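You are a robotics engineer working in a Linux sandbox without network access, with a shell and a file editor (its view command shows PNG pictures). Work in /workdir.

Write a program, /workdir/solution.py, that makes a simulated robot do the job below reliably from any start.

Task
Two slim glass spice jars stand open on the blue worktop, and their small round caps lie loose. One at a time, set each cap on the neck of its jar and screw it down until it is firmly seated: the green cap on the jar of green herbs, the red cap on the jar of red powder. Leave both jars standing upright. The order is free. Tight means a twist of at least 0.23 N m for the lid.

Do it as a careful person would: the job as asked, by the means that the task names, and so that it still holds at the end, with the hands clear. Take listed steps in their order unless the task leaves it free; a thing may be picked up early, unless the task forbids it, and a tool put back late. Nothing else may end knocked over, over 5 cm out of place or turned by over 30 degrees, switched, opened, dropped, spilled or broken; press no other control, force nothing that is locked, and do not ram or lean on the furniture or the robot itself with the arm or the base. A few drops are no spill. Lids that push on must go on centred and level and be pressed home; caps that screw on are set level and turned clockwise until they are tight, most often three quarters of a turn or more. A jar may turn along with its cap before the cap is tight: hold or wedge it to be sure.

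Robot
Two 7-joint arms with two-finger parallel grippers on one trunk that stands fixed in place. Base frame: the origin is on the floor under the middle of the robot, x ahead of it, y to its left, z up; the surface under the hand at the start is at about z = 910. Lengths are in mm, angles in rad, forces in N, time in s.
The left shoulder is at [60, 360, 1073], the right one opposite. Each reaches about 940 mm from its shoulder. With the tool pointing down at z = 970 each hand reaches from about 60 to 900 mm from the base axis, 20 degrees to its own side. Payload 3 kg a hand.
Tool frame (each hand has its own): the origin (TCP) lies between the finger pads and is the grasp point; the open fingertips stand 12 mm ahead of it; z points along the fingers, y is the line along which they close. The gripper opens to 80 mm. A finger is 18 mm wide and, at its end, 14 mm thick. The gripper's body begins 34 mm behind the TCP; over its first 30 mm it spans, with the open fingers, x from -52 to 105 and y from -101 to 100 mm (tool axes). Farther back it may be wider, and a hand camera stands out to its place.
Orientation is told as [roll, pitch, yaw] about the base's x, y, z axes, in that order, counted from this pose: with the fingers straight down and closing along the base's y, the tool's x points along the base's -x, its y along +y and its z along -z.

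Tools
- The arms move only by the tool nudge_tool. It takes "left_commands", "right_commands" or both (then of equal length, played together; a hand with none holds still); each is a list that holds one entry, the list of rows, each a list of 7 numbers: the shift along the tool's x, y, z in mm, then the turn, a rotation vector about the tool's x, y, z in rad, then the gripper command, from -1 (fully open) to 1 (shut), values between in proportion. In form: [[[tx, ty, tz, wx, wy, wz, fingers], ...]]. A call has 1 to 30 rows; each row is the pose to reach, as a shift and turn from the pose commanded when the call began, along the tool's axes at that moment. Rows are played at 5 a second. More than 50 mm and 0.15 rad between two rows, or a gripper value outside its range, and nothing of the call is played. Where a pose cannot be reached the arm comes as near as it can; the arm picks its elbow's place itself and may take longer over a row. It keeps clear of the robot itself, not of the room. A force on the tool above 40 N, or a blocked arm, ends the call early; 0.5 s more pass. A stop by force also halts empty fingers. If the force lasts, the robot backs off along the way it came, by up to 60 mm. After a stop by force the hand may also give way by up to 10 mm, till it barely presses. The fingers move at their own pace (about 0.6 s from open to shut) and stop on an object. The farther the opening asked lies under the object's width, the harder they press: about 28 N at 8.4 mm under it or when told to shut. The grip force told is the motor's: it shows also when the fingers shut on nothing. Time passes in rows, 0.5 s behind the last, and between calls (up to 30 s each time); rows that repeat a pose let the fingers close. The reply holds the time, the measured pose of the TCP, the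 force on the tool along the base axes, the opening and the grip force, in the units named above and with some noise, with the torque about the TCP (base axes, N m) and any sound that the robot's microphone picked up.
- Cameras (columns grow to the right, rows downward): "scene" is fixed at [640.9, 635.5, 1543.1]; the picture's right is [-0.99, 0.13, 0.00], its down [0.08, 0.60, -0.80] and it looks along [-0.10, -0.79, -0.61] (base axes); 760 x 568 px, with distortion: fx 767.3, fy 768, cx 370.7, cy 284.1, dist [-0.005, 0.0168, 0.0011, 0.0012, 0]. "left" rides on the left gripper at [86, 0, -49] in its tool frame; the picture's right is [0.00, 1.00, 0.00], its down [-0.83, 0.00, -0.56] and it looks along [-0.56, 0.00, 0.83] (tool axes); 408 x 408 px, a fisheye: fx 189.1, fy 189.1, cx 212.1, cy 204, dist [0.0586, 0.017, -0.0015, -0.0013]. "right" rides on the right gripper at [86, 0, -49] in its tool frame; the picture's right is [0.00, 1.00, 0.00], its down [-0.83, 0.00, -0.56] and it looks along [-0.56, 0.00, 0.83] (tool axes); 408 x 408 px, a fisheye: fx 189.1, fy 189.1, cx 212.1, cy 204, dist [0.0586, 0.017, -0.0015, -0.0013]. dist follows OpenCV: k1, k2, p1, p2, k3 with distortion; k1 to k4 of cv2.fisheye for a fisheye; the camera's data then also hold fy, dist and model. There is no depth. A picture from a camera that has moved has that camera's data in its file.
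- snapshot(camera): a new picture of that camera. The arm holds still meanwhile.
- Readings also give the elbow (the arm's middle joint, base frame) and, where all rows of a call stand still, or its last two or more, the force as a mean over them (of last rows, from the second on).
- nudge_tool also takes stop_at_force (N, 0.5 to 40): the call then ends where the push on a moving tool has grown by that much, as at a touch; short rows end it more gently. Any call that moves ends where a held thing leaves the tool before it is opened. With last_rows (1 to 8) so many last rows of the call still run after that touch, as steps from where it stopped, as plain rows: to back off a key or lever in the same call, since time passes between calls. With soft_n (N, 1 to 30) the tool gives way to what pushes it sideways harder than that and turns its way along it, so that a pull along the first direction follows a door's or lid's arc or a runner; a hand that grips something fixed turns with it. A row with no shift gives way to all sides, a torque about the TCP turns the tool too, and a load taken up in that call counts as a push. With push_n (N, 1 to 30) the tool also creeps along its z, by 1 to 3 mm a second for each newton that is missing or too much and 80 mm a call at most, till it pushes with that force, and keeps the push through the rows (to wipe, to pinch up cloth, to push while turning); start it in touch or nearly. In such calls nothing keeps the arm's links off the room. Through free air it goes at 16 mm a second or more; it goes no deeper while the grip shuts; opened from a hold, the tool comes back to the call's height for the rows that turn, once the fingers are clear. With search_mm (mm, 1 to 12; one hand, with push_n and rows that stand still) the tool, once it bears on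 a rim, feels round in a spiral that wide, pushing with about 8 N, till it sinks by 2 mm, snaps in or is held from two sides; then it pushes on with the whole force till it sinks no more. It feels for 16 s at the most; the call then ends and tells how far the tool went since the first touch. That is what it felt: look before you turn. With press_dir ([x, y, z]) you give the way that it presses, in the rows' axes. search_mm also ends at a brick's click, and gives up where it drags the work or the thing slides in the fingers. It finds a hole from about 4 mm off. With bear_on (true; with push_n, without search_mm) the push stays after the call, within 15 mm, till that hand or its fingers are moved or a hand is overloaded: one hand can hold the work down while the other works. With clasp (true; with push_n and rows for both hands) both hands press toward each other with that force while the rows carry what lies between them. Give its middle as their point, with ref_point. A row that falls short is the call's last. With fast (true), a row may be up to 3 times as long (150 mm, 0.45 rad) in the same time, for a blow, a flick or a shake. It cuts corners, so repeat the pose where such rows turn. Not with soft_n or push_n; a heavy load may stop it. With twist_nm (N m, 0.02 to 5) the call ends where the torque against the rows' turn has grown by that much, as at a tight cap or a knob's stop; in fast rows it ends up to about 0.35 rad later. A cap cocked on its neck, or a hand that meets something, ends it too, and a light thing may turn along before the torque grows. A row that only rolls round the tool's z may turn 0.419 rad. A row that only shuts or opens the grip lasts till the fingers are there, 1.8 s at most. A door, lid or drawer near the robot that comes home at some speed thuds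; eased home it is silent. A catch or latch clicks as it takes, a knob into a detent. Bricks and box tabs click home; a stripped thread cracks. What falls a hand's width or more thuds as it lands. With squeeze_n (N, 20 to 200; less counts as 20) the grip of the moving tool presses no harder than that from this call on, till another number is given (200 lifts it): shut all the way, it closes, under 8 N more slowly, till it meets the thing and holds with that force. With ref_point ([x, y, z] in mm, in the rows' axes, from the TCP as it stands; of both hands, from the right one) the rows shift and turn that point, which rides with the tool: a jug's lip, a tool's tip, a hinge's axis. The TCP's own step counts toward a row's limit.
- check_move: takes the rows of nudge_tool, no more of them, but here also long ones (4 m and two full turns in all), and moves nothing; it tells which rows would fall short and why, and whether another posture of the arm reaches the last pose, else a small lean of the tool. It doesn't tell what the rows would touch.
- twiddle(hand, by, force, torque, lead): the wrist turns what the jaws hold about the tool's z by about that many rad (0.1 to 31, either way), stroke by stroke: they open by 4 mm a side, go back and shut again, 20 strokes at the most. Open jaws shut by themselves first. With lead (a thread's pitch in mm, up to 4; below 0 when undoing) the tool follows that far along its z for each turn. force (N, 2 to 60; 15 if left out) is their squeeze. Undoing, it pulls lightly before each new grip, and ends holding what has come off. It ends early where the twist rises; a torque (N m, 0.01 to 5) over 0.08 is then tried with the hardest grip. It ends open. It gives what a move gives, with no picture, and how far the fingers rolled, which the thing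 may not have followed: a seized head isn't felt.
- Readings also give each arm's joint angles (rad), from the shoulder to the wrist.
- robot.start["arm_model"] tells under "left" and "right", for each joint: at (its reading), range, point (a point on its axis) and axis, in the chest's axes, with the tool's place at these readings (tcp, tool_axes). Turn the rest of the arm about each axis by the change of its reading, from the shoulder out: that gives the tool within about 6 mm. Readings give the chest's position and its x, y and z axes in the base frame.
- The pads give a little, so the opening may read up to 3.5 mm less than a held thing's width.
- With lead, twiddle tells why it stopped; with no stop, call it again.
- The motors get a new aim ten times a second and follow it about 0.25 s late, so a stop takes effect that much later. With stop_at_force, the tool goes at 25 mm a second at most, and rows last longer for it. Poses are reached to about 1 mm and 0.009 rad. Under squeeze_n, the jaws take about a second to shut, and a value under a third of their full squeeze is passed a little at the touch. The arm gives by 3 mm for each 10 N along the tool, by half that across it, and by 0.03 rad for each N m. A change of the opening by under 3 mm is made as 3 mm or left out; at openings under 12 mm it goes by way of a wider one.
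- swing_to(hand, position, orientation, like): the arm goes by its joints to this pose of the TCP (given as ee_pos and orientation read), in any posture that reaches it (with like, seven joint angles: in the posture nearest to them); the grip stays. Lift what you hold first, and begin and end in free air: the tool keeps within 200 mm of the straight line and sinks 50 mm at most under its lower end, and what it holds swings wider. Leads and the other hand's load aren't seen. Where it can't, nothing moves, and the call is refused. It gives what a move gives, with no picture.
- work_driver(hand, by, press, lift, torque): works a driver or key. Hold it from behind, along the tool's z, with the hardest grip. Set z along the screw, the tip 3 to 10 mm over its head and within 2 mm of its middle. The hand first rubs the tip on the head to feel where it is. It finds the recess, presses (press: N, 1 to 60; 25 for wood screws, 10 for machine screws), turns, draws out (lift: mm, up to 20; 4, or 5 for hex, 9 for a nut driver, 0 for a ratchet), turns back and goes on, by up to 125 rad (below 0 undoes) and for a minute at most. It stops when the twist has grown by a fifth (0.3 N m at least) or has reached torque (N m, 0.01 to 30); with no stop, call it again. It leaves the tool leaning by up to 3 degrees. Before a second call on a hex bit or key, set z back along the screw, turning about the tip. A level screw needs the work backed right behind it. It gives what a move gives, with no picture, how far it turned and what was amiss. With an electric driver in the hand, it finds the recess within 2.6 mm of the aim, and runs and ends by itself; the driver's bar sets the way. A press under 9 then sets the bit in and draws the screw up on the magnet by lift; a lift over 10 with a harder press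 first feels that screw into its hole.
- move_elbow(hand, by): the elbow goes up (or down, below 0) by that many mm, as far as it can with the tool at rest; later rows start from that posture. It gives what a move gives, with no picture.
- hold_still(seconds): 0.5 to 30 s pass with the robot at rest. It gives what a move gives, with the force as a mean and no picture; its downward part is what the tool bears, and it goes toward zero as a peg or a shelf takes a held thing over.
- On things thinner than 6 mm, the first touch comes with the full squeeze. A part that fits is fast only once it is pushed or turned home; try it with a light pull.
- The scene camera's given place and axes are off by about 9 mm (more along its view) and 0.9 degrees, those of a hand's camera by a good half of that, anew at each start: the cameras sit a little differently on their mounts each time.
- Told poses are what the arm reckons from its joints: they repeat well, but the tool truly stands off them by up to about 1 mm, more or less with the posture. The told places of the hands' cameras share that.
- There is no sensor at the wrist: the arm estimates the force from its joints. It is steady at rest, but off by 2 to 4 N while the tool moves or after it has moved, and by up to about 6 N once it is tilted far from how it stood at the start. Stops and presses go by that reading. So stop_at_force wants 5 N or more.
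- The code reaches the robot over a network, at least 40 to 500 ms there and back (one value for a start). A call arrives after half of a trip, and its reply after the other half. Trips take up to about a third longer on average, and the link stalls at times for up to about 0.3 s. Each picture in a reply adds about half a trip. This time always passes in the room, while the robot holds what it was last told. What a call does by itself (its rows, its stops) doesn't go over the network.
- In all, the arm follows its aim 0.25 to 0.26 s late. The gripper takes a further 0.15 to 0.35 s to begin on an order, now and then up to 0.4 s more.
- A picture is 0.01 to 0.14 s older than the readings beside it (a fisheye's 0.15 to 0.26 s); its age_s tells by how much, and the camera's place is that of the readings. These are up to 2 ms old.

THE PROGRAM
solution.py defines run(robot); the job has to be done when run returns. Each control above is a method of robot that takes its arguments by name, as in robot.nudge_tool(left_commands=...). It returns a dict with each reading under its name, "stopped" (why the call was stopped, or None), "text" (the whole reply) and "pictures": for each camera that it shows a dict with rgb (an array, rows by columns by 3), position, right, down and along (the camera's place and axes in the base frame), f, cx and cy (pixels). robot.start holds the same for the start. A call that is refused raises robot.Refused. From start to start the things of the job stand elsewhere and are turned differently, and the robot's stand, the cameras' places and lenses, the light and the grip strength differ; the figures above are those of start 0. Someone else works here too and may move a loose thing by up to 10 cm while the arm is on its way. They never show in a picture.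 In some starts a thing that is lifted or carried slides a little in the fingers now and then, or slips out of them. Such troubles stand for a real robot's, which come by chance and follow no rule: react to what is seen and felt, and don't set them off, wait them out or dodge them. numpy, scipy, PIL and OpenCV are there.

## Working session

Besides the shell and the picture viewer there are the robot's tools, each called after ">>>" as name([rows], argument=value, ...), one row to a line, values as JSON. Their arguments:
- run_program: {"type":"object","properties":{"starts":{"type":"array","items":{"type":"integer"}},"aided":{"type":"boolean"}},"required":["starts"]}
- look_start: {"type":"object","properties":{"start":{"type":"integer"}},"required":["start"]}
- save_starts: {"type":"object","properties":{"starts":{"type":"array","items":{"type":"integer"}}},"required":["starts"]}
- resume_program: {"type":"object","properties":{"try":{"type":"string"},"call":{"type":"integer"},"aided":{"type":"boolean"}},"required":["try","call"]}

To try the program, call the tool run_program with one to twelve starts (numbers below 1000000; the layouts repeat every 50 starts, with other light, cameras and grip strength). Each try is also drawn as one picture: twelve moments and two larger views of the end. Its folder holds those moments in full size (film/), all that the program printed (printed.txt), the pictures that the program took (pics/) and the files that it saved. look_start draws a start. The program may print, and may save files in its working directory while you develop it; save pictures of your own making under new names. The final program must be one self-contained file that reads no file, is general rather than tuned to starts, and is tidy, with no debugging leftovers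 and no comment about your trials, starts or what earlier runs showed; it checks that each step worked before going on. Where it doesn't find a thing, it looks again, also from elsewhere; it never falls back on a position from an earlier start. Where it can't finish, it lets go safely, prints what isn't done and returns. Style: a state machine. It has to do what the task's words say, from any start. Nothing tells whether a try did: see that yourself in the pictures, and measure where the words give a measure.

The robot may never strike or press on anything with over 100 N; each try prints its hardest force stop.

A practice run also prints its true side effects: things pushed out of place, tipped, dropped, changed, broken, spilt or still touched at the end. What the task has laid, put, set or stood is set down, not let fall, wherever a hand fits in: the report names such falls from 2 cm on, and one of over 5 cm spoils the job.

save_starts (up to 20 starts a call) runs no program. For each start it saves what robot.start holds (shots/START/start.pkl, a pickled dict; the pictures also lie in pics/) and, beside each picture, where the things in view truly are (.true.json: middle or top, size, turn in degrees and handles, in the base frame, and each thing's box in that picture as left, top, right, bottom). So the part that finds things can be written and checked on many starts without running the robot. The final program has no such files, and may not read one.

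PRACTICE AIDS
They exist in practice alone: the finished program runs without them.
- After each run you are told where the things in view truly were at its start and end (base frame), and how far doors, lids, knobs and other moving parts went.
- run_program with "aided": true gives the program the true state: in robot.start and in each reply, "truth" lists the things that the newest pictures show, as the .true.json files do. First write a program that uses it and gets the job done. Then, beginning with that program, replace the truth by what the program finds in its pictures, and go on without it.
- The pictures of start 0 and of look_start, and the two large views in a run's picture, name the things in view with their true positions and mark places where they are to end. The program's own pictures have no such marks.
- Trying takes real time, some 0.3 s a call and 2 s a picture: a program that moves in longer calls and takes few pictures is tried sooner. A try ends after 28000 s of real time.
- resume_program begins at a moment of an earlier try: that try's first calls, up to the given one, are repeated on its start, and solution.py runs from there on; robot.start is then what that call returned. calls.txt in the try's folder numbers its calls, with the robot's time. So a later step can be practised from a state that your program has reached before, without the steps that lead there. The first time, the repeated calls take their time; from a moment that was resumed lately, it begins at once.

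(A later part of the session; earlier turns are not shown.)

```bash
cd /workdir; ls; ls src dev runs | head -150; cat src/a_head.py src/b_vision.py
```

```text
dev
pics
runs
shots
solution.py
src
start0
dev:
al.py
c2.py
c3.py
col.py
cr.py
cr2.py
data.py
e1.py
e2.py
e3.py
e4.py
e5.py
e6.py
e7.py
e8.py
e9.py
ed.py
exp_head.py
fe.py
ff.py
geo.py
harness.py
holds.py
k1.py
k2.py
kin.py
lg.py
lib0.py
list.py
m_left0.png
m_right0.png
m_scene0.png
m_scene1.png
mk.sh
mont.py
mounts.py
p1.py
pres.py
prof.py
show.py
show2.py
sm.py
sol.py
src_v1
src_v2
taps.py
v1.py
v2.py
z.png
z2.png

runs:
003_start1
004_start1
005_start0
006_start0
007_start1
008_start1
009_start1
010_start1
011_start0
011_start12
011_start14
011_start16
011_start19
011_start2
011_start27
011_start3
011_start37
011_start4
011_start6
011_start9
012_start0
012_start3
013_start3
014_start3
015_start3
016_start0
016_start1
016_start2
016_start4
016_start5
016_start6
017_start0
018_start0
019_start5
020_start6
021_start0
021_start10
021_start11
021_start12
021_start13
021_start14
021_start15
021_start5
021_start6
021_start7
021_start8
021_start9
022_start1
022_start7
023_start1
023_start7
024_start0
024_start3
024_start5
025_start1
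025_start2
025_start3
025_start4
025_start6
025_start7
026_start1
027_start1
027_start11
027_start12
027_start16
027_start8
027_start9
028_start9
029_start9
030_start10
030_start13
030_start14
030_start15
030_start17
030_start18
030_start19
030_start2
030_start20
030_start21
030_start22
030_start66

src:
a_head.py
b_vision.py
c_plan.py
d_arms.py
e_job.py
"""Screws the green and the red cap onto their spice jars.

The hand cameras find the jars and caps and are calibrated on them as they go.
A jar or cap that stands badly is first shifted. One hand sets the cap on the
neck; then one hand holds the jar while the other turns the cap till tight.
Lengths are in mm, angles in rad, forces in N, torques in N m.
"""
import copy
from collections import namedtuple
from functools import reduce
from itertools import islice, permutations

import cv2
import numpy as np
from scipy.optimize import least_squares
from scipy.spatial.transform import Rotation

UP = np.array([0.0, 0.0, 1.0])
TABLE = 910.0
COLOURS = ("green", "red")
Thing = namedtuple("Thing", "kind colour")
JARS = [Thing("jar", colour) for colour in COLOURS]
RADIUS = {"jar": 21.5, "cap": 19.5}
HEIGHT = {"jar": 107.0, "cap": 18.0}
RIM = TABLE + 100.0


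def heading(angle):
    """The level unit vector, or vectors, at this azimuth."""
    return np.stack([np.cos(angle), np.sin(angle), np.zeros_like(angle)], -1)


def azimuth(v):
    return np.arctan2(v[..., 1], v[..., 0])


def point(xy, z):
    """The point, or points, at height z over xy."""
    xy = np.asarray(xy, float)[..., :2]
    return np.concatenate([xy, np.full(xy.shape[:-1] + (1,), z)], -1)


def length(v):
    return np.linalg.norm(v, axis=-1)


def unit(v):
    return v / np.maximum(length(v), 1e-9)[..., None]


def ramp(value, low, high):
    return np.clip((value - low) / (high - low), 0.0, 1.0)


def turned(vector):
    return Rotation.from_rotvec(vector).as_matrix()


# --------------------------------------------------------------------- seeing

GRID_STEP = 5.0
GRID_X = np.arange(250.0, 1101.0, GRID_STEP)
GRID_Y = np.arange(-750.0, 501.0, GRID_STEP)
GRID = np.stack(np.meshgrid(GRID_X, GRID_Y, indexing="ij"), -1)
# What shows of a thing against the worktop: side radius, end radius, lowest and highest z.
BODY = {"jar": (21.8, 20.0, TABLE + 5.0, TABLE + 60.0), "cap": (19.4, 19.2, TABLE + 0.5, TABLE + 17.5)}
FILL = TABLE + 62.0
LEAST_SCORE = {"jar": 0.35, "cap": 0.55}

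# A thing's place as one picture shows it, with the spreads across and along the line of sight.
Fit = namedtuple("Fit", "place across along clean")
Sighting = namedtuple("Sighting", "mount tcp axes ray z place across along")


class Mount:
    """Where a hand camera sits on its hand: as told, plus a correction."""

    def __init__(self, picture, axes):
        self.told_place = np.array([86.0, 0.0, -48.6])
        self.told_axes = axes.T @ np.column_stack([picture[k] for k in ("right", "down", "along")])
        self.error = np.zeros(6)

    def camera(self, tcp, axes, error=None):
        error = self.error if error is None else error
        return (tcp + axes @ (self.told_place + error[:3]),
                axes @ turned(error[3:]) @ self.told_axes)


class View:
    """A hand camera's picture, sorted into colours, with the pose of the hand."""

    def __init__(self, picture, mount, tcp, axes, opening):
        self.mount, self.tcp, self.axes = mount, tcp, axes
        self.focal = np.array([picture["f"], picture["fy"]])
        self.middle = np.array([picture["cx"], picture["cy"]])
        self.dist = picture["dist"]
        self.rgb = np.asarray(picture["rgb"], np.float32)
        red, green, blue = np.log(cv2.GaussianBlur(self.rgb, (0, 0), 0.7) + 3.0).transpose(2, 0, 1)
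        warm, cold = red - green, blue - green
        reddish = ramp(warm, 0.30, 0.48)
        greenish = ramp(-warm - cold, 0.14, 0.30) * ramp(-cold, 0.03, 0.15)
        vivid = ramp(-warm, 0.25, 0.42)
        self.tint = {Thing("jar", "red"): reddish,
                     Thing("cap", "red"): ramp(warm, 0.35, 0.70),
                     Thing("jar", "green"): greenish,
                     Thing("cap", "green"): greenish * vivid}
        self.blue = ramp(cold - warm, 0.25, 0.45) * ramp(cold, 0.05, 0.18)
        self.open = self._unhidden(opening)

    @property
    def origin(self):
        return self.mount.camera(self.tcp, self.axes)[0]

    def pixels(self, points):
        origin, axes = self.mount.camera(self.tcp, self.axes)
        local = (points - origin) @ axes
        off = np.maximum(length(local[..., :2]), 1e-9)
        angle = np.minimum(np.arctan2(off, local[..., 2]), 1.5)
        bent = angle * (1 + sum(k * angle ** (2 * i + 2) for i, k in enumerate(self.dist)))
        return self.middle + self.focal * local[..., :2] * (bent / off)[..., None]

    def sample(self, points, *images):
        """The values of the images where these points of the room show."""
        uv = self.pixels(points).astype(np.float32)
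        table = uv.reshape(uv.shape[0], -1, 2)
        return [cv2.remap(image, table, None, cv2.INTER_LINEAR).reshape(uv.shape[:-1] + image.shape[2:])
                for image in images]

    def _unhidden(self, opening):
        """1 where the picture shows the room, 0 on the hand and outside the lens."""
        mask = np.zeros(self.rgb.shape[:2], np.uint8)
        cv2.circle(mask, tuple(int(v) for v in self.middle), int(1.2 * self.focal[0]), 1, -1)

        def corners(tool_points):
            return self.pixels(self.tcp + np.array(tool_points) @ self.axes.T).astype(np.int32)

        edge = corners([[22.0, y, -33.0] for y in np.linspace(-130, 130, 27)])
        below = [[edge[-1, 0], 2 * mask.shape[0]], [edge[0, 0], 2 * mask.shape[0]]]
        cv2.fillPoly(mask, [np.vstack([edge, below]).astype(np.int32)], 0)
        for side in (-1, 1):
            finger = [[x, side * (opening / 2 + y), z] for x in (-14, 14)
                      for y, z in ((-3, 15), (17, 15), (-3, -8), (33, -34), (6, -34))]
            cv2.fillConvexPoly(mask, cv2.convexHull(corners(finger)), 0)
        mask = cv2.erode(mask, np.ones((5, 5), np.uint8), borderValue=0)
        return mask.astype(np.float32)

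    def likeness(self, thing, places):
        """How much it looks as if the thing stood at each place, and how well that is seen."""
        away = unit(point(places - self.origin[:2], 0.0))
        side = np.cross(UP, away)

        def mean(z, offsets, *images):
            points = np.stack([point(places, z) + a * away + s * side for a, s in offsets], -2)
            return [v.mean(-1) for v in self.sample(points, *images)]

        tint = self.tint[thing]
        z = FILL if thing.kind == "jar" else TABLE + 14.0
        core, seen = mean(z, [(0, 0), (9, 0), (-9, 0), (0, 10), (0, -10)], tint, self.open)
        flanks = [mean(z, [(-8, s), (8, s)], tint)[0] for s in (-32, 32)]
        if thing.kind == "jar":
            body = np.mean([mean(TABLE + h, [(0, -7), (0, 7)], self.blue)[0] for h in (6, 22, 38)], 0)
            against = np.maximum.reduce(flanks + [body - 0.25])
        else:
            behind = mean(z + 14.0, [(30, -8), (30, 8)], tint)[0]
            before = mean(TABLE, [(-34, -8), (-34, 8)], tint)[0]
            against = np.maximum.reduce(flanks + [behind, before])
        return core * (1 - against), ramp(seen, 0.7, 1.0)

    def crown(self, colour, place):
        """How much of the cap's colour, and how much bare worktop, shows at the top of the jar at this place."""
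        away = point(place - self.origin[:2], 0.0)
        slant = length(away) / (self.origin[2] - RIM)
        fan = heading(azimuth(away) + np.array([-0.7, 0.0, 0.7]))
        end_and_side = np.stack([point(place, RIM + 2.0) + 8.0 * fan, point(place, RIM - 1.0) - 19.0 * fan])
        tint, blue, seen = self.sample(end_and_side, self.tint[Thing("cap", colour)], self.blue, self.open)
        # Seen from too steep above, the jar's contents show in those places.
        weight = seen.min(1) * (slant > np.array([0.6, 1.2]))
        weight *= min(1.0, 250.0 / length(point(place, RIM) - self.origin)) ** 2
        return np.max(weight * tint.mean(1)), weight[0] * blue[0].mean()

    def bare(self, thing, place):
        """Whether the worktop shows where the thing should stand."""
        centre = point(place, TABLE + min(HEIGHT[thing.kind] / 2, 30.0))
        blue, seen = self.sample((centre + 7.0 * heading(np.arange(6.0)))[None], self.blue, self.open)
        near = length(centre - self.origin) < 450.0
        steep = length(place - self.origin[:2]) < 0.4 * (self.origin[2] - TABLE) and thing.kind == "jar"
        return near and not steep and seen.min() > 0.9 and blue.mean() > 0.85

    def outline(self, kind, centre):
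        """Points on the outline of an upright jar or cap, with their outward normals."""
        radius, end_radius, low, high = BODY[kind]
        low, high = low + centre[2], high + centre[2]
        to_camera = self.origin - centre
        facing = azimuth(to_camera)
        half = np.arccos(min(1.0, radius / max(length(to_camera[:2]), 1e-6)))
        angles = np.linspace(-np.pi, np.pi, 36, endpoint=False)
        near, far = angles[np.abs(angles) < half], angles[np.abs(angles) >= half]
        arcs = [(near if self.origin[2] > low else far, low, -1.0)]
        if kind == "cap":
            arcs.append((far if self.origin[2] > high else near, high, 1.0))
        points, tangents, outward = [], [], []
        for arc, z, sign in arcs:
            radial = heading(facing + arc)
            points.append(point(centre, z) + end_radius * radial)
            tangents.append(np.cross(UP, radial))
            outward.append(radial + sign * UP)
        if half > 0.3:
            for radial in heading(facing + np.array([-half, half])):
                heights = np.arange(low + 3.0, high - 2.0, 4.0)[:, None]
                points.append(point(centre, 0.0) + radius * radial + heights * UP)
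                tangents.append(np.tile(UP, (len(heights), 1)))
                outward.append(np.tile(radial, (len(heights), 1)))
        points = np.vstack(points)
        normals = unit(np.cross(np.vstack(tangents), points - self.origin))
        return points, normals * np.sign(np.sum(normals * np.vstack(outward), -1))[:, None]

    def edges(self, thing, points, normals, reach):
        """How far out along each normal the thing's edge lies, and how clear it is."""
        pixel = length(points - self.origin)[:, None] / self.focal[0]
        gap = 6
        count = int(np.ceil(2 * reach / pixel.mean())) + gap
        steps = 0.5 * pixel * np.arange(-count, count + 1)
        probes = points[:, None] + steps[..., None] * normals[:, None]
        rgb, tint, blue, seen = self.sample(probes, self.rgb, self.tint[thing], self.blue, self.open)
        own = tint if thing.kind == "cap" else np.maximum(1 - blue, tint)
        inner, at, outer = slice(None, -2 * gap), slice(gap, -gap), slice(2 * gap, None)
        clear = np.maximum(own[:, inner] - own[:, outer], 0) * seen[:, inner] * seen[:, outer]
        change = unit(rgb[:, inner] - rgb[:, outer])
        slope = np.sum((rgb[:, gap - 2:-gap - 2] - rgb[:, gap + 2:-gap + 2]) * change, -1)
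        strength = np.maximum(slope, 0) * clear
        rows = np.arange(len(points))
        best = strength.argmax(1)
        around = np.abs(np.arange(strength.shape[1]) - best[:, None]) <= 3
        weight = around * np.maximum(slope - 0.4 * slope[rows, best][:, None], 0) + 1e-9 * around
        return np.sum(weight * steps[:, at], 1) / weight.sum(1), clear[rows, best]

    def fit(self, thing, place, reach, lift=0.0):
        """The Fit of the thing's outline near a place, or None if it doesn't show there."""
        centre = point(place, lift)
        for search in (reach, reach / 2 + 1.5, 2.5):
            points, normals = self.outline(thing.kind, centre)
            if len(points) < 12:
                return None
            offset, clear = self.edges(thing, points, normals, search + 1.0)
            pixel = max(length(points - self.origin).mean() / self.focal[0], 0.8)
            terms = np.column_stack([normals[:, :2], np.ones(len(points))])
            weight, scale = 1.0 * (clear > 0.5), search
            for _ in range(8):
                normal = terms.T @ (weight[:, None] * terms) + np.diag([0.01, 0.01, 1.0])
                shift = np.linalg.solve(normal, terms.T @ (weight * offset))
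                scale = max(0.6 * scale, 0.7 * pixel)
                weight = (clear > 0.5) / (1 + ((offset - terms @ shift) / scale) ** 2) ** 2
            centre[:2] += shift[:2]
        away = unit(centre[:2] - self.origin[:2])
        on_edge = (clear > 0.5) & (np.abs(offset - normals[:, :2] @ shift[:2]) < 1.5 + pixel)
        foot = normals[:, :2] @ away <= np.quantile(normals[:, :2] @ away, 0.3)
        if min(on_edge.mean(), on_edge[foot].mean()) < 0.25 or length(centre[:2] - place) > 1.5 * reach:
            return None
        spread = np.linalg.inv(normal)[:2, :2] * (pixel * (1.2 if thing.kind == "cap" else 2.5)) ** 2
        across = away[::-1] * [-1, 1]
        return Fit(centre[:2], np.sqrt(across @ spread @ across + 0.25), np.sqrt(away @ spread @ away + 1.0),
                   weight.mean() > 0.35 and abs(shift[2]) < 1.0 + pixel)


class Scene:
    """Where the jars and loose caps stand and first stood, which jars have their caps on, and where the worktop is."""

    def __init__(self, mounts):
        self.mounts = list(mounts)
        self.places = []
        self.index = {}
        self.sightings = []
        self.homes = {}
        self.capped = set()
        self.blue = np.zeros(GRID.shape[:2], np.float32)

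    def __getitem__(self, thing):
        return self.places[self.index[thing]]

    def put(self, thing, place):
        """Notes a new place of a thing; older sightings still serve the calibration."""
        self.index[thing] = len(self.places)
        self.places.append(np.array(place[:2], float))

    def remove(self, thing):
        """Notes that a thing has been taken off the worktop, and returns its former place."""
        return self.places[self.index.pop(thing)]

    def search(self, views, thing):
        """The free place on the worktop where the views agree best on the thing, and how well they do."""
        looks = [view.likeness(thing, GRID) for view in views]
        weights = [seen * np.minimum(1.0, 350.0 / length(point(GRID, TABLE) - view.origin)) ** 2
                   for view, (_, seen) in zip(views, looks)]
        score = sum(w * like for w, (like, _) in zip(weights, looks)) / (sum(weights) + 0.5)
        score *= ramp(cv2.blur(self.blue, (19, 19)), 0.15, 0.35)
        for known in self.index:
            score[length(GRID - self[known]) < 36.0] = 0.0
        score = cv2.GaussianBlur(score.astype(np.float32), (0, 0), 0.8)
        best = np.unravel_index(score.argmax(), score.shape)
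        return GRID[best], float(score[best])

    def sight(self, view, thing, reach):
        """Adds a sighting if the thing's outline shows near its place."""
        found = view.fit(thing, self[thing], reach)
        if found is None or not found.clean:
            return False
        z = np.mean(BODY[thing.kind][2:])
        origin, axes = view.mount.camera(view.tcp, view.axes)
        ray = axes.T @ (point(found.place, z) - origin)
        self.sightings.append(
            Sighting(view.mount, view.tcp, view.axes, ray, z, self.index[thing], found.across, found.along))
        return True

    def adjust(self):
        """Fits the cameras' mounts and the things' places to all sightings."""
        if not self.sightings:
            return
        doubt = np.tile([4.0, 3.2, 5.5, 0.007, 0.007, 0.007], len(self.mounts))
        guess = np.ravel(self.places)
        mount, tcp, axes, ray, z, place, across, along = zip(*self.sightings)
        which = np.array([self.mounts.index(m) for m in mount])
        tcp, axes, ray, z, place = (np.array(v) for v in (tcp, axes, ray, z, place))

        def misfit(x):
            errors = (x[:len(doubt)] * doubt).reshape(-1, 6)
            own = [m.camera(np.zeros(3), np.eye(3), e) for m, e in zip(self.mounts, errors)]
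            origin = tcp + np.einsum("nij,nj->ni", axes, np.array([o for o, _ in own])[which])
            way = np.einsum("nij,njk,nk->ni", axes, np.array([a for _, a in own])[which], ray)
            hit = origin + way * ((z - origin[:, 2]) / way[:, 2])[:, None]
            miss = hit[:, :2] - x[len(doubt):].reshape(-1, 2)[place]
            away = unit(way[:, :2])
            off = np.concatenate([(miss[:, 1] * away[:, 0] - miss[:, 0] * away[:, 1]) / across,
                                  np.sum(miss * away, 1) / along])
            return np.concatenate([off / (1 + (off / 2) ** 2) ** 0.25, x[:len(doubt)],
                                   (x[len(doubt):] - guess) / 20.0])

        start = np.concatenate([np.concatenate([m.error for m in self.mounts]) / doubt, guess])
        x = least_squares(misfit, start, method="lm", xtol=1e-5, ftol=1e-5).x
        for m, error in zip(self.mounts, (x[:len(doubt)] * doubt).reshape(-1, 6)):
            m.error = error
        self.places = list(x[len(doubt):].reshape(-1, 2))

    def measure(self, views, things):
        """Refines the things' places, and the calibration, from these views."""
        known = len(self.sightings)
        for reach in (9.0, 4.0):
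            del self.sightings[known:]
            seen = {thing for view in views for thing in things if self.sight(view, thing, reach)}
            self.adjust()
        return seen

    def shows_cap(self, views, colour):
        """Whether the views show the cap on top of its jar."""
        cap, worktop = np.sum([view.crown(colour, self[Thing("jar", colour)]) for view in views], 0)
        return cap > worktop + 0.15

    def find(self, views, tight):
        """Charts the worktop and finds everything anew, but for the tight caps; returns what isn't found."""
        for view in views:
            blue, seen = view.sample(point(GRID, TABLE), view.blue, view.open)
            self.blue = np.maximum(self.blue, cv2.blur(blue * seen, (3, 3)))
        self.index = {}
        for thing in [Thing("cap", colour) for colour in COLOURS if colour not in tight] + JARS:
            place, score = self.search(views, thing)
            if score > LEAST_SCORE[thing.kind]:
                self.put(thing, place)
        found = self.measure(views, list(self.index))
        self.index = {thing: number for thing, number in self.index.items() if thing in found}
        self.homes = {**{thing: self[thing] for thing in self.index}, **self.homes}
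        not_loose = [colour for colour in COLOURS if Thing("cap", colour) not in found]
        self.capped = {colour for colour in not_loose
                       if colour in tight or Thing("jar", colour) in found and self.shows_cap(views, colour)}
        return ([jar for jar in JARS if jar not in found]
                + [Thing("cap", colour) for colour in not_loose if colour not in self.capped])
```

```bash
cd /workdir; cat src/c_plan.py src/d_arms.py
```

```text
# ------------------------------------------------------------------- planning

HANDS = ("left", "right")
INWARD = {"left": -1.0, "right": 1.0}   # the sense of the turn from straight ahead towards the other arm
SHOULDER = {"left": np.array([60.0, 360.0, 1073.0]), "right": np.array([60.0, -360.0, 1073.0])}
PAD = 3.5                       # from the TCP to the middle of the pads
SPAN = 60.0                     # opening with which the fingers go round a cap or a neck
TURN_LEAN = np.radians(25.0)    # keeps the turning hand clear of the holder's camera
HOLD_LEAN = np.radians(-83.0)
# Ways to take a thing from above, by the part that is gripped: lean and height of the pads.
GRIPS = {"cap": ((0.0, TABLE + 11.5), (0.2, TABLE + 13.0), (0.44, TABLE + 14.0)),
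         "neck": ((0.0, RIM - 8.0), (0.44, RIM - 8.0), (0.61, RIM - 8.0)),
         "body": ((0.0, RIM - 27.0), (0.2, RIM - 25.5), (0.44, RIM - 24.5))}
TURN_Z = RIM + 3.0
HOLD_Z = TABLE + 56.0
HOLD_ANGLES = np.radians([45.0, 60.0, 75.0, 90.0, 105.0, 120.0])    # inward from straight ahead
HOLD_BACK = 1.0                 # the holder's pads stand this far short of the jar's axis
STAND_OFF = 55.0
CARRY_Z = RIM + 30.0
TRAVEL_Z = RIM + 80.0
AT_HOME = 42.0                  # a jar this near to where it was found needn't be put back
STROKE = 1.5
STROKE_START = np.radians(45.0)
FACINGS = np.radians(np.arange(0.0, 360.0, 15.0))
SPOTS = np.stack(np.meshgrid(np.arange(440.0, 800.0, 30.0), np.arange(-440.0, 290.0, 30.0)), -1).reshape(-1, 2)

# A pose of a hand: the middle of its pads, the azimuth of its camera's side, its lean to that side.
Pose = namedtuple("Pose", "pads facing lean")
Shift = namedtuple("Shift", "thing hand grip path")
Capping = namedtuple("Capping", "colour hand grip holder bearing")
PARK = {"left": Pose(np.array([330.0, 430.0, 1200.0]), np.pi, 0.0),
        "right": Pose(np.array([330.0, -430.0, 1200.0]), np.pi, 0.0)}

# The hand as balls (x, y, z, radius in the tool frame): body, box, camera and wrist.
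HAND_BALLS = np.array(
    [[0, y, z, r] for y in range(-84, 85, 28) for z, r in ((-56, 24), (-88, 28))]
    + [[-40, 0, -57, 18], [-40, 0, -70, 18], [94, 0, -66, 22], [58, 0, -82, 11],
       [0, 0, -135, 50], [0, -75, -135, 32], [0, 75, -135, 32], [0, 0, -180, 55], [0, 0, -225, 55]], float)


def other(hand):
    return HANDS[1 - HANDS.index(hand)]


def tool_axes(facing, lean):
    """The tool's x, y and z as columns."""
    facing, lean = np.broadcast_arrays(np.asarray(facing, float), np.asarray(lean, float))
    out, cos, sin = heading(facing), np.cos(lean)[..., None], np.sin(lean)[..., None]
    return np.stack([out * cos - UP * sin, np.cross(out, UP), -out * sin - UP * cos], -1)


def wrist(hand, pose):
    """The middle of the wrist of a hand that comes from above, and its sixth joint's axis."""
    z = tool_axes(pose.facing, pose.lean)[..., 2]
    out = pose.pads - SHOULDER[hand]
    out = unit(out - z * np.sum(out * z, -1)[..., None])
    return pose.pads - (207.0 + PAD) * z - 88.0 * out, np.cross(z, out)


def neutral(hand, pose):
    """The facing that the hand has there with its last joint in the middle of its range."""
    return azimuth(pose.pads - SHOULDER[hand]) + np.pi + 0.785 * INWARD[hand]


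def wound(hand, pose):
    """The pose's facing, by whole turns brought to where the last joint has room; and that room."""
    middle = neutral(hand, pose)
    off = (pose.facing - middle + np.pi) % (2 * np.pi) - np.pi
    return middle + off, 2.865 - np.abs(off)


def in_reach(hand, pose, spare=0.0):
    distance = length(wrist(hand, pose)[0] - SHOULDER[hand])
    return (distance > 310.0 + spare) & (distance < 706.0 - spare) & (wound(hand, pose)[1] > 0.4)


def balls(pose, opening, hand=None):
    """Middles and radii of balls that cover a hand; with its name, also its wrist."""
    fingers = [[0, side * (opening / 2 + y), z, r] for side in (-1, 1) for y, z, r in ((7, 3, 12), (15, -20, 15))]
    shape = np.vstack([fingers, HAND_BALLS])
    axes = tool_axes(pose.facing, pose.lean)
    middles = pose.pads[..., None, :] + np.einsum("...ij,nj->...ni", axes, shape[:, :3] - [0, 0, PAD])
    if hand is None:
        return middles, shape[:, 3]
    centre, axis = wrist(hand, pose)
    joint = centre[..., None, :] + axis[..., None, :] * np.array([[-45.0], [0.0], [45.0]])
    return np.concatenate([middles, joint], -2), np.append(shape[:, 3], [55.0] * 3)


def gap(first, second):
    """The least distance between two sets of balls."""
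    distance = length(first[0][..., :, None, :] - second[0]) - first[1][:, None] - second[1]
    return distance.min((-1, -2))


def between(first, second, shares):
    """Poses part of the way from one to another; the shares make a new first axis."""
    def mix(a, b, extra):
        share = np.reshape(shares, (-1,) + (1,) * (np.ndim(first.facing + second.facing) + extra))
        return a + share * (b - a)
    return Pose(mix(first.pads, second.pads, 1), mix(first.facing, second.facing, 0), mix(first.lean, second.lean, 0))


def at(pose, place, z=None):
    """The pose moved over another place, and to another height if one is given."""
    return pose._replace(pads=point(place, pose.pads[2] if z is None else z))


def part_of(thing, capped):
    """What a thing is gripped by from above."""
    return "cap" if thing.kind == "cap" else "body" if thing.colour in capped else "neck"


def holding(place, bearing, back=0.0, z=HOLD_Z):
    """The holder's pose at a jar, pointing along the bearing."""
    return Pose(point(place, z) - (HOLD_BACK + back) * heading(bearing), bearing, HOLD_LEAN)


class Planner:
    """Chooses the next thing to do from where everything stands."""

    def __init__(self, scene, failed):
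        self.places = {thing: scene[thing] for thing in scene.index}
        self.homes, self.capped, self.failed, self.known_grips = scene.homes, scene.capped, failed, {}
        square = np.ones((7, 7), np.uint8)
        blue = cv2.morphologyEx((scene.blue > 0.6).astype(np.uint8), cv2.MORPH_OPEN, square)
        labels = cv2.connectedComponents(blue, connectivity=4)[1]
        top = labels == np.bincount(labels[blue > 0], minlength=2).argmax()
        for thing, place in self.places.items():
            top |= length(GRID - place) < RADIUS[thing.kind] + 20.0
        top = cv2.morphologyEx(top.astype(np.uint8), cv2.MORPH_CLOSE, square)
        behind_edge = np.maximum.accumulate(cv2.erode(top, np.ones((11, 11), np.uint8)), 0)
        clutter = cv2.morphologyEx(behind_edge & (1 - top), cv2.MORPH_OPEN, square)
        self.to_edge, self.to_clutter = (GRID_STEP * cv2.distanceTransform(free, cv2.DIST_L2, 5).clip(0, 200)
                                         for free in (top, 1 - clutter))
        self.spots = SPOTS[self.read(self.to_edge, SPOTS) > 60.0]

    @staticmethod
    def read(chart, points):
        cell = np.rint((points[..., :2] - GRID[0, 0]) / GRID_STEP).astype(int)
        return chart[cell[..., 0].clip(0, len(GRID_X) - 1), cell[..., 1].clip(0, len(GRID_Y) - 1)]

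    def others(self, *things):
        return {thing: place for thing, place in self.places.items() if thing not in things}

    def room(self, shape, places):
        """The least distance of a hand's balls from these things and from unknown ones."""
        middles, radii = shape
        bodies = [(self.read(self.to_clutter, middles), TABLE + 170.0)]
        bodies += [(length(middles[..., :2] - place) - RADIUS[thing.kind], TABLE + HEIGHT[thing.kind])
                   for thing, place in places.items()]
        return np.min([np.hypot(np.maximum(beside, 0), np.maximum(middles[..., 2] - top, 0)) - radii
                       for beside, top in bodies], (0, -1))

    @staticmethod
    def elbow_room(spots, places):
        """How far a thing at each spot would stand from the nearest of these things."""
        return np.min([length(spots[..., :2] - place) - 43.0 for place in places.values()], 0)

    def dislike(self, hand, pose):
        """A cost for poses like those at which a hand has failed before."""
        cost = np.zeros(np.shape(pose.facing))
        for name, bad in self.failed:
            if name == hand:
                alike = np.cos(pose.facing - bad.facing) > 0.9
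                cost = cost + 110.0 * (alike & (length((pose.pads - bad.pads)[..., :2]) < 70.0))
        return cost

    def around_home(self, jar, radius):
        """Places on the worktop at this distance from where a jar was found, the nearest to the jar first."""
        ring = self.homes[jar] + radius * heading(FACINGS[::2] if radius else FACINGS[:1])[:, :2]
        ring = ring[self.read(self.to_edge, ring) >= min(self.read(self.to_edge, self.homes[jar]) - 10.0, 50.0)]
        return ring[np.argsort(length(ring - self.places[jar]))]

    def holds(self, colour, holder, spots, spare):
        """(cost, spot, bearing) for each way in which this hand holds a jar at a spot and the other turns its cap."""
        angle = np.tile(HOLD_ANGLES, len(spots))
        spots, bearing = np.repeat(spots, len(HOLD_ANGLES), 0), (INWARD[holder] * angle) % (2 * np.pi)
        places, turner = self.others(Thing("jar", colour), Thing("cap", colour)), other(holder)
        fine, room = True, self.elbow_room(spots, places)
        for back in (0.0, STAND_OFF):
            pose = holding(spots, bearing, back)
            arm = pose.pads - 210.0 * tool_axes(bearing, HOLD_LEAN)[..., 2] - SHOULDER[holder]
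            bend = np.degrees(angle - INWARD[holder] * azimuth(arm))
            fine &= (length(arm) > 350.0 + spare) & (length(arm) < 700.0 - spare)
            fine &= (bend > 30.0 + spare / 3) & (bend < 115.0 - spare / 3)
            room = np.minimum(room, self.room(balls(pose, 80.0), places))
        for turn in (STROKE, STROKE / 2, 0.0):
            pose = Pose(point(spots, TURN_Z - 3.0), bearing + STROKE_START - turn, TURN_LEAN)
            fine &= in_reach(turner, pose._replace(pads=point(spots, TRAVEL_Z)), spare)
            room = np.minimum(room, self.room(balls(pose, SPAN, turner), places))
        cost = (self.dislike(holder, holding(spots, bearing)) + self.dislike(turner, pose)
                + 40.0 * np.abs(angle - 1.45) - np.minimum(room, 50.0)
                - 0.5 * np.minimum(self.read(self.to_edge, spots), 150.0))
        keep = fine & (room > 14.0 + spare)
        return list(zip(cost[keep], spots[keep], bearing[keep]))

    def grips(self, thing, place, ways):
        """(cost, hand, pose) for each of these ways to take a thing at a place from above, cheapest first."""
        found = []
        for hand in HANDS:
            for lean, z in ways:
                pose = Pose(point(place, z), FACINGS, lean)
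                facing, slack = wound(hand, pose)
                room = self.room(balls(pose, SPAN, hand), self.others(thing))
                fine = in_reach(hand, pose) & in_reach(hand, at(pose, place, TRAVEL_Z - 30.0)) & (room > 8.0)
                stretch = np.maximum(length(wrist(hand, pose)[0] - SHOULDER[hand]) - 640.0, 0.0)
                cost = (self.dislike(hand, pose) + 20.0 * lean + 0.4 * stretch
                        - np.minimum(room, 40.0) - 5.0 * np.minimum(slack, 1.5))
                found += [(c, hand, pose._replace(facing=f)) for c, f in zip(cost[fine], facing[fine])]
        return sorted(found, key=lambda grip: grip[0])

    def can_end(self, hand, pose, places, spare=0.0):
        """Whether a hand that keeps its facing can come down to this pose among these things."""
        return (in_reach(hand, at(pose, pose.pads, TRAVEL_Z), spare) and abs(wound(hand, pose)[0] - pose.facing) < 0.1
                and self.room(balls(pose, SPAN, hand), places) > 12.0 + spare)

    def pick(self, colour, place, spot, spare):
        """A hand, and its upright grip, to take the cap from a place to its jar at a spot; or None."""
        cap, jar = Thing("cap", colour), Thing("jar", colour)
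        key = (cap, *place)
        if key not in self.known_grips:
            apart = copy.copy(self)
            apart.places = self.others(jar)
            self.known_grips[key] = apart.grips(cap, place, GRIPS["cap"][:1])
        upright = Pose(point(spot, TRAVEL_Z), FACINGS, 0.0)
        able = [hand for hand in HANDS if in_reach(hand, upright, spare).any()]
        for _, hand, grip in self.known_grips[key]:
            if (hand in able and in_reach(hand, at(grip, place, TRAVEL_Z), spare)
                    and self.room(balls(grip, SPAN, hand), {jar: spot}) > 10.0 + spare
                    and self.can_end(hand, at(grip, spot, RIM), self.others(cap, jar), spare)):
                return hand, grip
        return None

    def shift(self, thing, goal):
        """A way to carry a thing just above the worktop to the goal, or None."""
        start, places = self.places[thing], self.others(thing)
        if self.elbow_room(goal, places) < 20.0:
            return None
        corners = np.vstack([(start + goal) / 2, self.spots])
        shares = np.linspace(0.0, 1.0, 12)[:, None]
        paths = np.concatenate([start + shares * (corners[:, None] - start),
                                corners[:, None] + shares * (goal - corners[:, None])], 1)
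        clear = self.elbow_room(paths, places).min(1) > min(18.0, self.elbow_room(start, places) - 1.0)
        lengths = length(corners - start) + length(corners - goal)
        order = [i for i in np.argsort(np.round(lengths), kind="stable") if clear[i]]
        order = order[:2] + order[2:42:5]
        if thing not in self.known_grips:
            self.known_grips[thing] = self.grips(thing, start, GRIPS[part_of(thing, self.capped)])
        for _, hand, grip in self.known_grips[thing] if order else []:
            if self.can_end(hand, at(grip, goal), places):
                pose = at(grip, paths[order])
                fine = (in_reach(hand, pose) & (self.room(balls(pose, SPAN, hand), places) > 8.0)).all(1)
                if fine.any():
                    best = order[fine.argmax()]
                    return Shift(thing, hand, grip, [corners[best], goal] if best else [goal])
        return None

    def after(self, step):
        """A planner for the time after this step."""
        later = copy.copy(self)
        later.known_grips = {}
        if isinstance(step, Shift):
            later.places = {**self.places, step.thing: step.path[-1]}
        else:
            later.places, later.capped = self.others(Thing("cap", step.colour)), self.capped | {step.colour}
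        return later

    def shifts(self, moves):
        """Shifts that take each thing to its goal, in whichever order works, or None."""
        if not moves:
            return []
        for i, (thing, goal) in enumerate(moves):
            first = self.shift(thing, goal)
            rest = first and self.after(first).shifts(moves[:i] + moves[i + 1:])
            if rest is not None:
                return [first] + rest
        return None

    def effort(self, jar, spot):
        """The cost of taking a jar to a spot, and later back home."""
        there, back = length(spot - self.places[jar]), length(spot - self.homes[jar])
        return (there > 0.0) * (140.0 + 0.4 * there) + (back > AT_HOME) * (100.0 + 0.4 * back)

    def plans(self, colour):
        """Yields (cost, steps) that get this cap onto its jar, cheapest first, one for each spot."""
        jar, cap = Thing("jar", colour), Thing("cap", colour)
        spots = np.vstack([self.spots, self.around_home(jar, 35.0)])
        spots = spots[length(spots - self.places[jar]) > 15.0]
        holds = [(cost + self.effort(jar, spot), spot, (holder, bearing))
                 for holder in HANDS for where, spare in ((self.places[jar][None], 0.0), (spots, 8.0))
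                 for cost, spot, bearing in self.holds(colour, holder, where, spare)]
        choices = []
        for cost, spot, hold in holds:
            choices.append((cost, spot, hold, self.places.get(cap)))
            for place in spot + 130.0 * heading(FACINGS[::4])[:, :2] if cap in self.places else []:
                if self.read(self.to_edge, place) > 50.0 and self.elbow_room(place, self.others(jar, cap)) > 40.0:
                    choices.append((cost + 100.0 + 0.1 * length(place - self.places[cap]), spot, hold, place))
        used, misses = set(), 0
        for cost, spot, hold, place in sorted(choices, key=lambda choice: choice[0]):
            if tuple(spot) in used or misses > 40:
                continue
            moves = [(thing, goal) for thing, goal in ((jar, spot), (cap, place))
                     if goal is not None and (self.places[thing] != goal).any()]
            pick = (None, None) if place is None else self.pick(colour, place, spot, 6.0 if moves else 0.0)
            if pick is None:
                continue
            steps = self.shifts(moves)
            misses += steps is None
            if steps is not None:
                used.add(tuple(spot))
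                yield cost, steps + [Capping(colour, *pick, *hold)]

    def spread(self):
        """A Shift that takes a thing away from the others and from the middle, or None."""
        spots, choices = self.spots, []
        for thing, place in self.places.items():
            crowd = {**self.others(thing), None: np.array([560.0, -60.0])}
            gain = np.minimum(self.elbow_room(spots, crowd), 220.0) - self.elbow_room(place, crowd)
            worth = gain + 100.0 * (part_of(thing, self.capped) == "neck") - 0.1 * length(spots - place)
            choices += [(w, thing, spot) for w, spot in zip(worth[gain > 30.0], spots[gain > 30.0])]
        ways = (self.shift(thing, spot) for _, thing, spot in sorted(choices, key=lambda choice: -choice[0]))
        return next(filter(None, ways), None)

    def next_step(self, colours):
        """The first step of the cheapest way to cap the jars of these colours, or None."""
        best, first = np.inf, None
        for colour in colours:
            for cost, steps in islice(self.plans(colour), 14):
                if cost - 125.0 * (len(colours) - 1) > best:
                    break
                later = reduce(Planner.after, steps, self)
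                cost += sum(next(later.plans(rest), (900.0,))[0] for rest in colours if rest != colour)
                if cost < best:
                    best, first = cost, steps[0]
        return first or self.spread()

    def stray(self, jar):
        return length(self.places[jar] - self.homes[jar])

    def returns(self, jar):
        """Yields Shifts that take a jar back to where it was found, or nearer to it; the nearest first."""
        for radius in (0.0, 20.0, 35.0, 60.0, 100.0, 150.0):
            if self.stray(jar) > max(AT_HOME, radius + 15.0):
                yield from filter(None, (self.shift(jar, goal) for goal in self.around_home(jar, radius)))

    def way_back(self):
        """The first Shift of the best way to put both jars back, or None."""
        best, first = np.inf, None
        for jar, second in permutations(JARS):
            for step in islice(self.returns(jar), 20):
                end = self.after(step)
                end = reduce(Planner.after, islice(end.returns(second), 1), end)
                strays = np.array([end.stray(jar), end.stray(second)])
                cost = np.sum(strays + 100.0 * (strays > AT_HOME))
                if cost < best:
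                    best, first = cost, step
                if strays.max() < AT_HOME:
                    break
        return first


# --------------------------------------------------------------------- moving

FINGERS_DOWN = np.diag([-1.0, 1.0, -1.0])
SHUT = 0.0


class Trouble(Exception):
    """A step didn't work out; the hands have to be cleared and the scene looked at anew."""


class Arms:
    """The two arms, moved from pose to pose."""

    def __init__(self, robot):
        self.robot, self.now = robot, robot.start
        self.facing = dict.fromkeys(HANDS, np.pi)
        self.opening = dict.fromkeys(HANDS, 80.0)
        self.mounts = {hand: Mount(robot.start["pictures"][hand], self.frame(hand)[1]) for hand in HANDS}
        self.failed = []

    def frame(self, hand):
        axes = Rotation.from_euler("xyz", self.now[hand + "_orientation"]).as_matrix() @ FINGERS_DOWN
        return np.array(self.now[hand + "_ee_pos"], float), axes

    def pose(self, hand):
        tcp, axes = self.frame(hand)
        turn = (np.arctan2(axes[0, 1], -axes[1, 1]) - self.facing[hand] + np.pi) % (2 * np.pi) - np.pi
        return Pose(tcp + PAD * axes[:, 2], self.facing[hand] + turn, np.arctan2(-axes[2, 0], -axes[2, 2]))

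    def width(self, hand):
        return self.now[hand + "_width"]

    def view(self, hand, picture=None):
        picture = picture or self.robot.snapshot(camera=hand)["pictures"][hand]
        return View(picture, self.mounts[hand], *self.frame(hand), self.width(hand))

    def play(self, hand, rows, **options):
        """Plays rows of shifts and turns; tells whether the call was stopped."""
        command = 1.0 - self.opening[hand] / 40.0
        rows = [[float(v) for v in row] + [command] for row in rows]
        try:
            self.now = self.robot.nudge_tool(**{hand + "_commands": [rows]}, **options)
        except self.robot.Refused as refusal:
            raise Trouble(f"a move of the {hand} hand was refused: {refusal}") from None
        self.facing[hand] = self.pose(hand).facing
        return bool(self.now["stopped"])

    def still(self, hand, count, **options):
        return self.play(hand, np.zeros((count, 6)), **options)

    def fingers(self, hand, opening):
        if opening != self.opening[hand]:
            self.opening[hand] = opening
            self.still(hand, 1)

    def downward(self, hand):
        """Straight down, in the tool's axes."""
        return [float(v) for v in -self.frame(hand)[1][2]]

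    def move(self, hand, goal, step=40.0, **options):
        """Goes straight to a pose; tells whether it was stopped on the way."""
        start = self.pose(hand)
        turn = np.hypot(goal.facing - start.facing, goal.lean - start.lean)
        count = int(max(length(goal.pads - start.pads) / step, turn / 0.11)) + 1
        calls = int(max(count / 28.0, turn / 2.0)) + 1
        for shares in np.array_split(np.arange(1, count + 1) / count, calls):
            way = between(start, goal, shares)
            tcp, axes = self.frame(hand)
            aims = tool_axes(way.facing, way.lean)
            shifts = (way.pads - PAD * aims[:, :, 2] - tcp) @ axes
            if self.play(hand, np.hstack([shifts, Rotation.from_matrix(axes.T @ aims).as_rotvec()]), **options):
                return True
        return False

    def go(self, hand, goal, step=40.0, within=3.0, **options):
        """Goes to a pose and makes sure that the hand got there."""
        for _ in range(2):
            if self.move(hand, goal, step, **options):
                break
            now = self.pose(hand)
            if length(now.pads - goal.pads) < within and abs(now.facing - goal.facing) + abs(now.lean - goal.lean) < 0.03:
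                return
        else:
            if length(now.pads - goal.pads) < 3.0 and abs(now.facing - goal.facing) + abs(now.lean - goal.lean) < 0.05:
                return
        self.failed.append((hand, goal))
        raise Trouble(f"the {hand} hand didn't get to its place: {self.now['stopped'] or 'out of reach'}")

    def swing(self, hand, goal, like):
        """Goes to a pose in free air by the joints, in the posture nearest to the given one, if it can."""
        axes = tool_axes(goal.facing, goal.lean)
        orientation = Rotation.from_matrix(axes @ FINGERS_DOWN).as_euler("xyz")
        try:
            self.now = self.robot.swing_to(hand=hand, position=(goal.pads - PAD * axes[:, 2]).tolist(),
                                           orientation=orientation.tolist(), like=like)
        except self.robot.Refused as refusal:
            print("SWING", refusal)
            self.move(hand, goal)

    def height(self, hand, z, step=40.0, **options):
        """Goes straight up or down; tells whether it was stopped on the way."""
        pose = self.pose(hand)
        return self.move(hand, pose._replace(pads=point(pose.pads, z)), step, **options)

    def travel(self, hand, goal):
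        """Goes to a pose over the top of everything."""
        if self.pose(hand).pads[2] < TRAVEL_Z - 35.0:
            self.height(hand, TRAVEL_Z - 30.0)
        self.go(hand, goal)

    def park(self, hand):
        if length(self.pose(hand).pads - PARK[hand].pads) > 10.0:
            self.travel(hand, PARK[hand])
```

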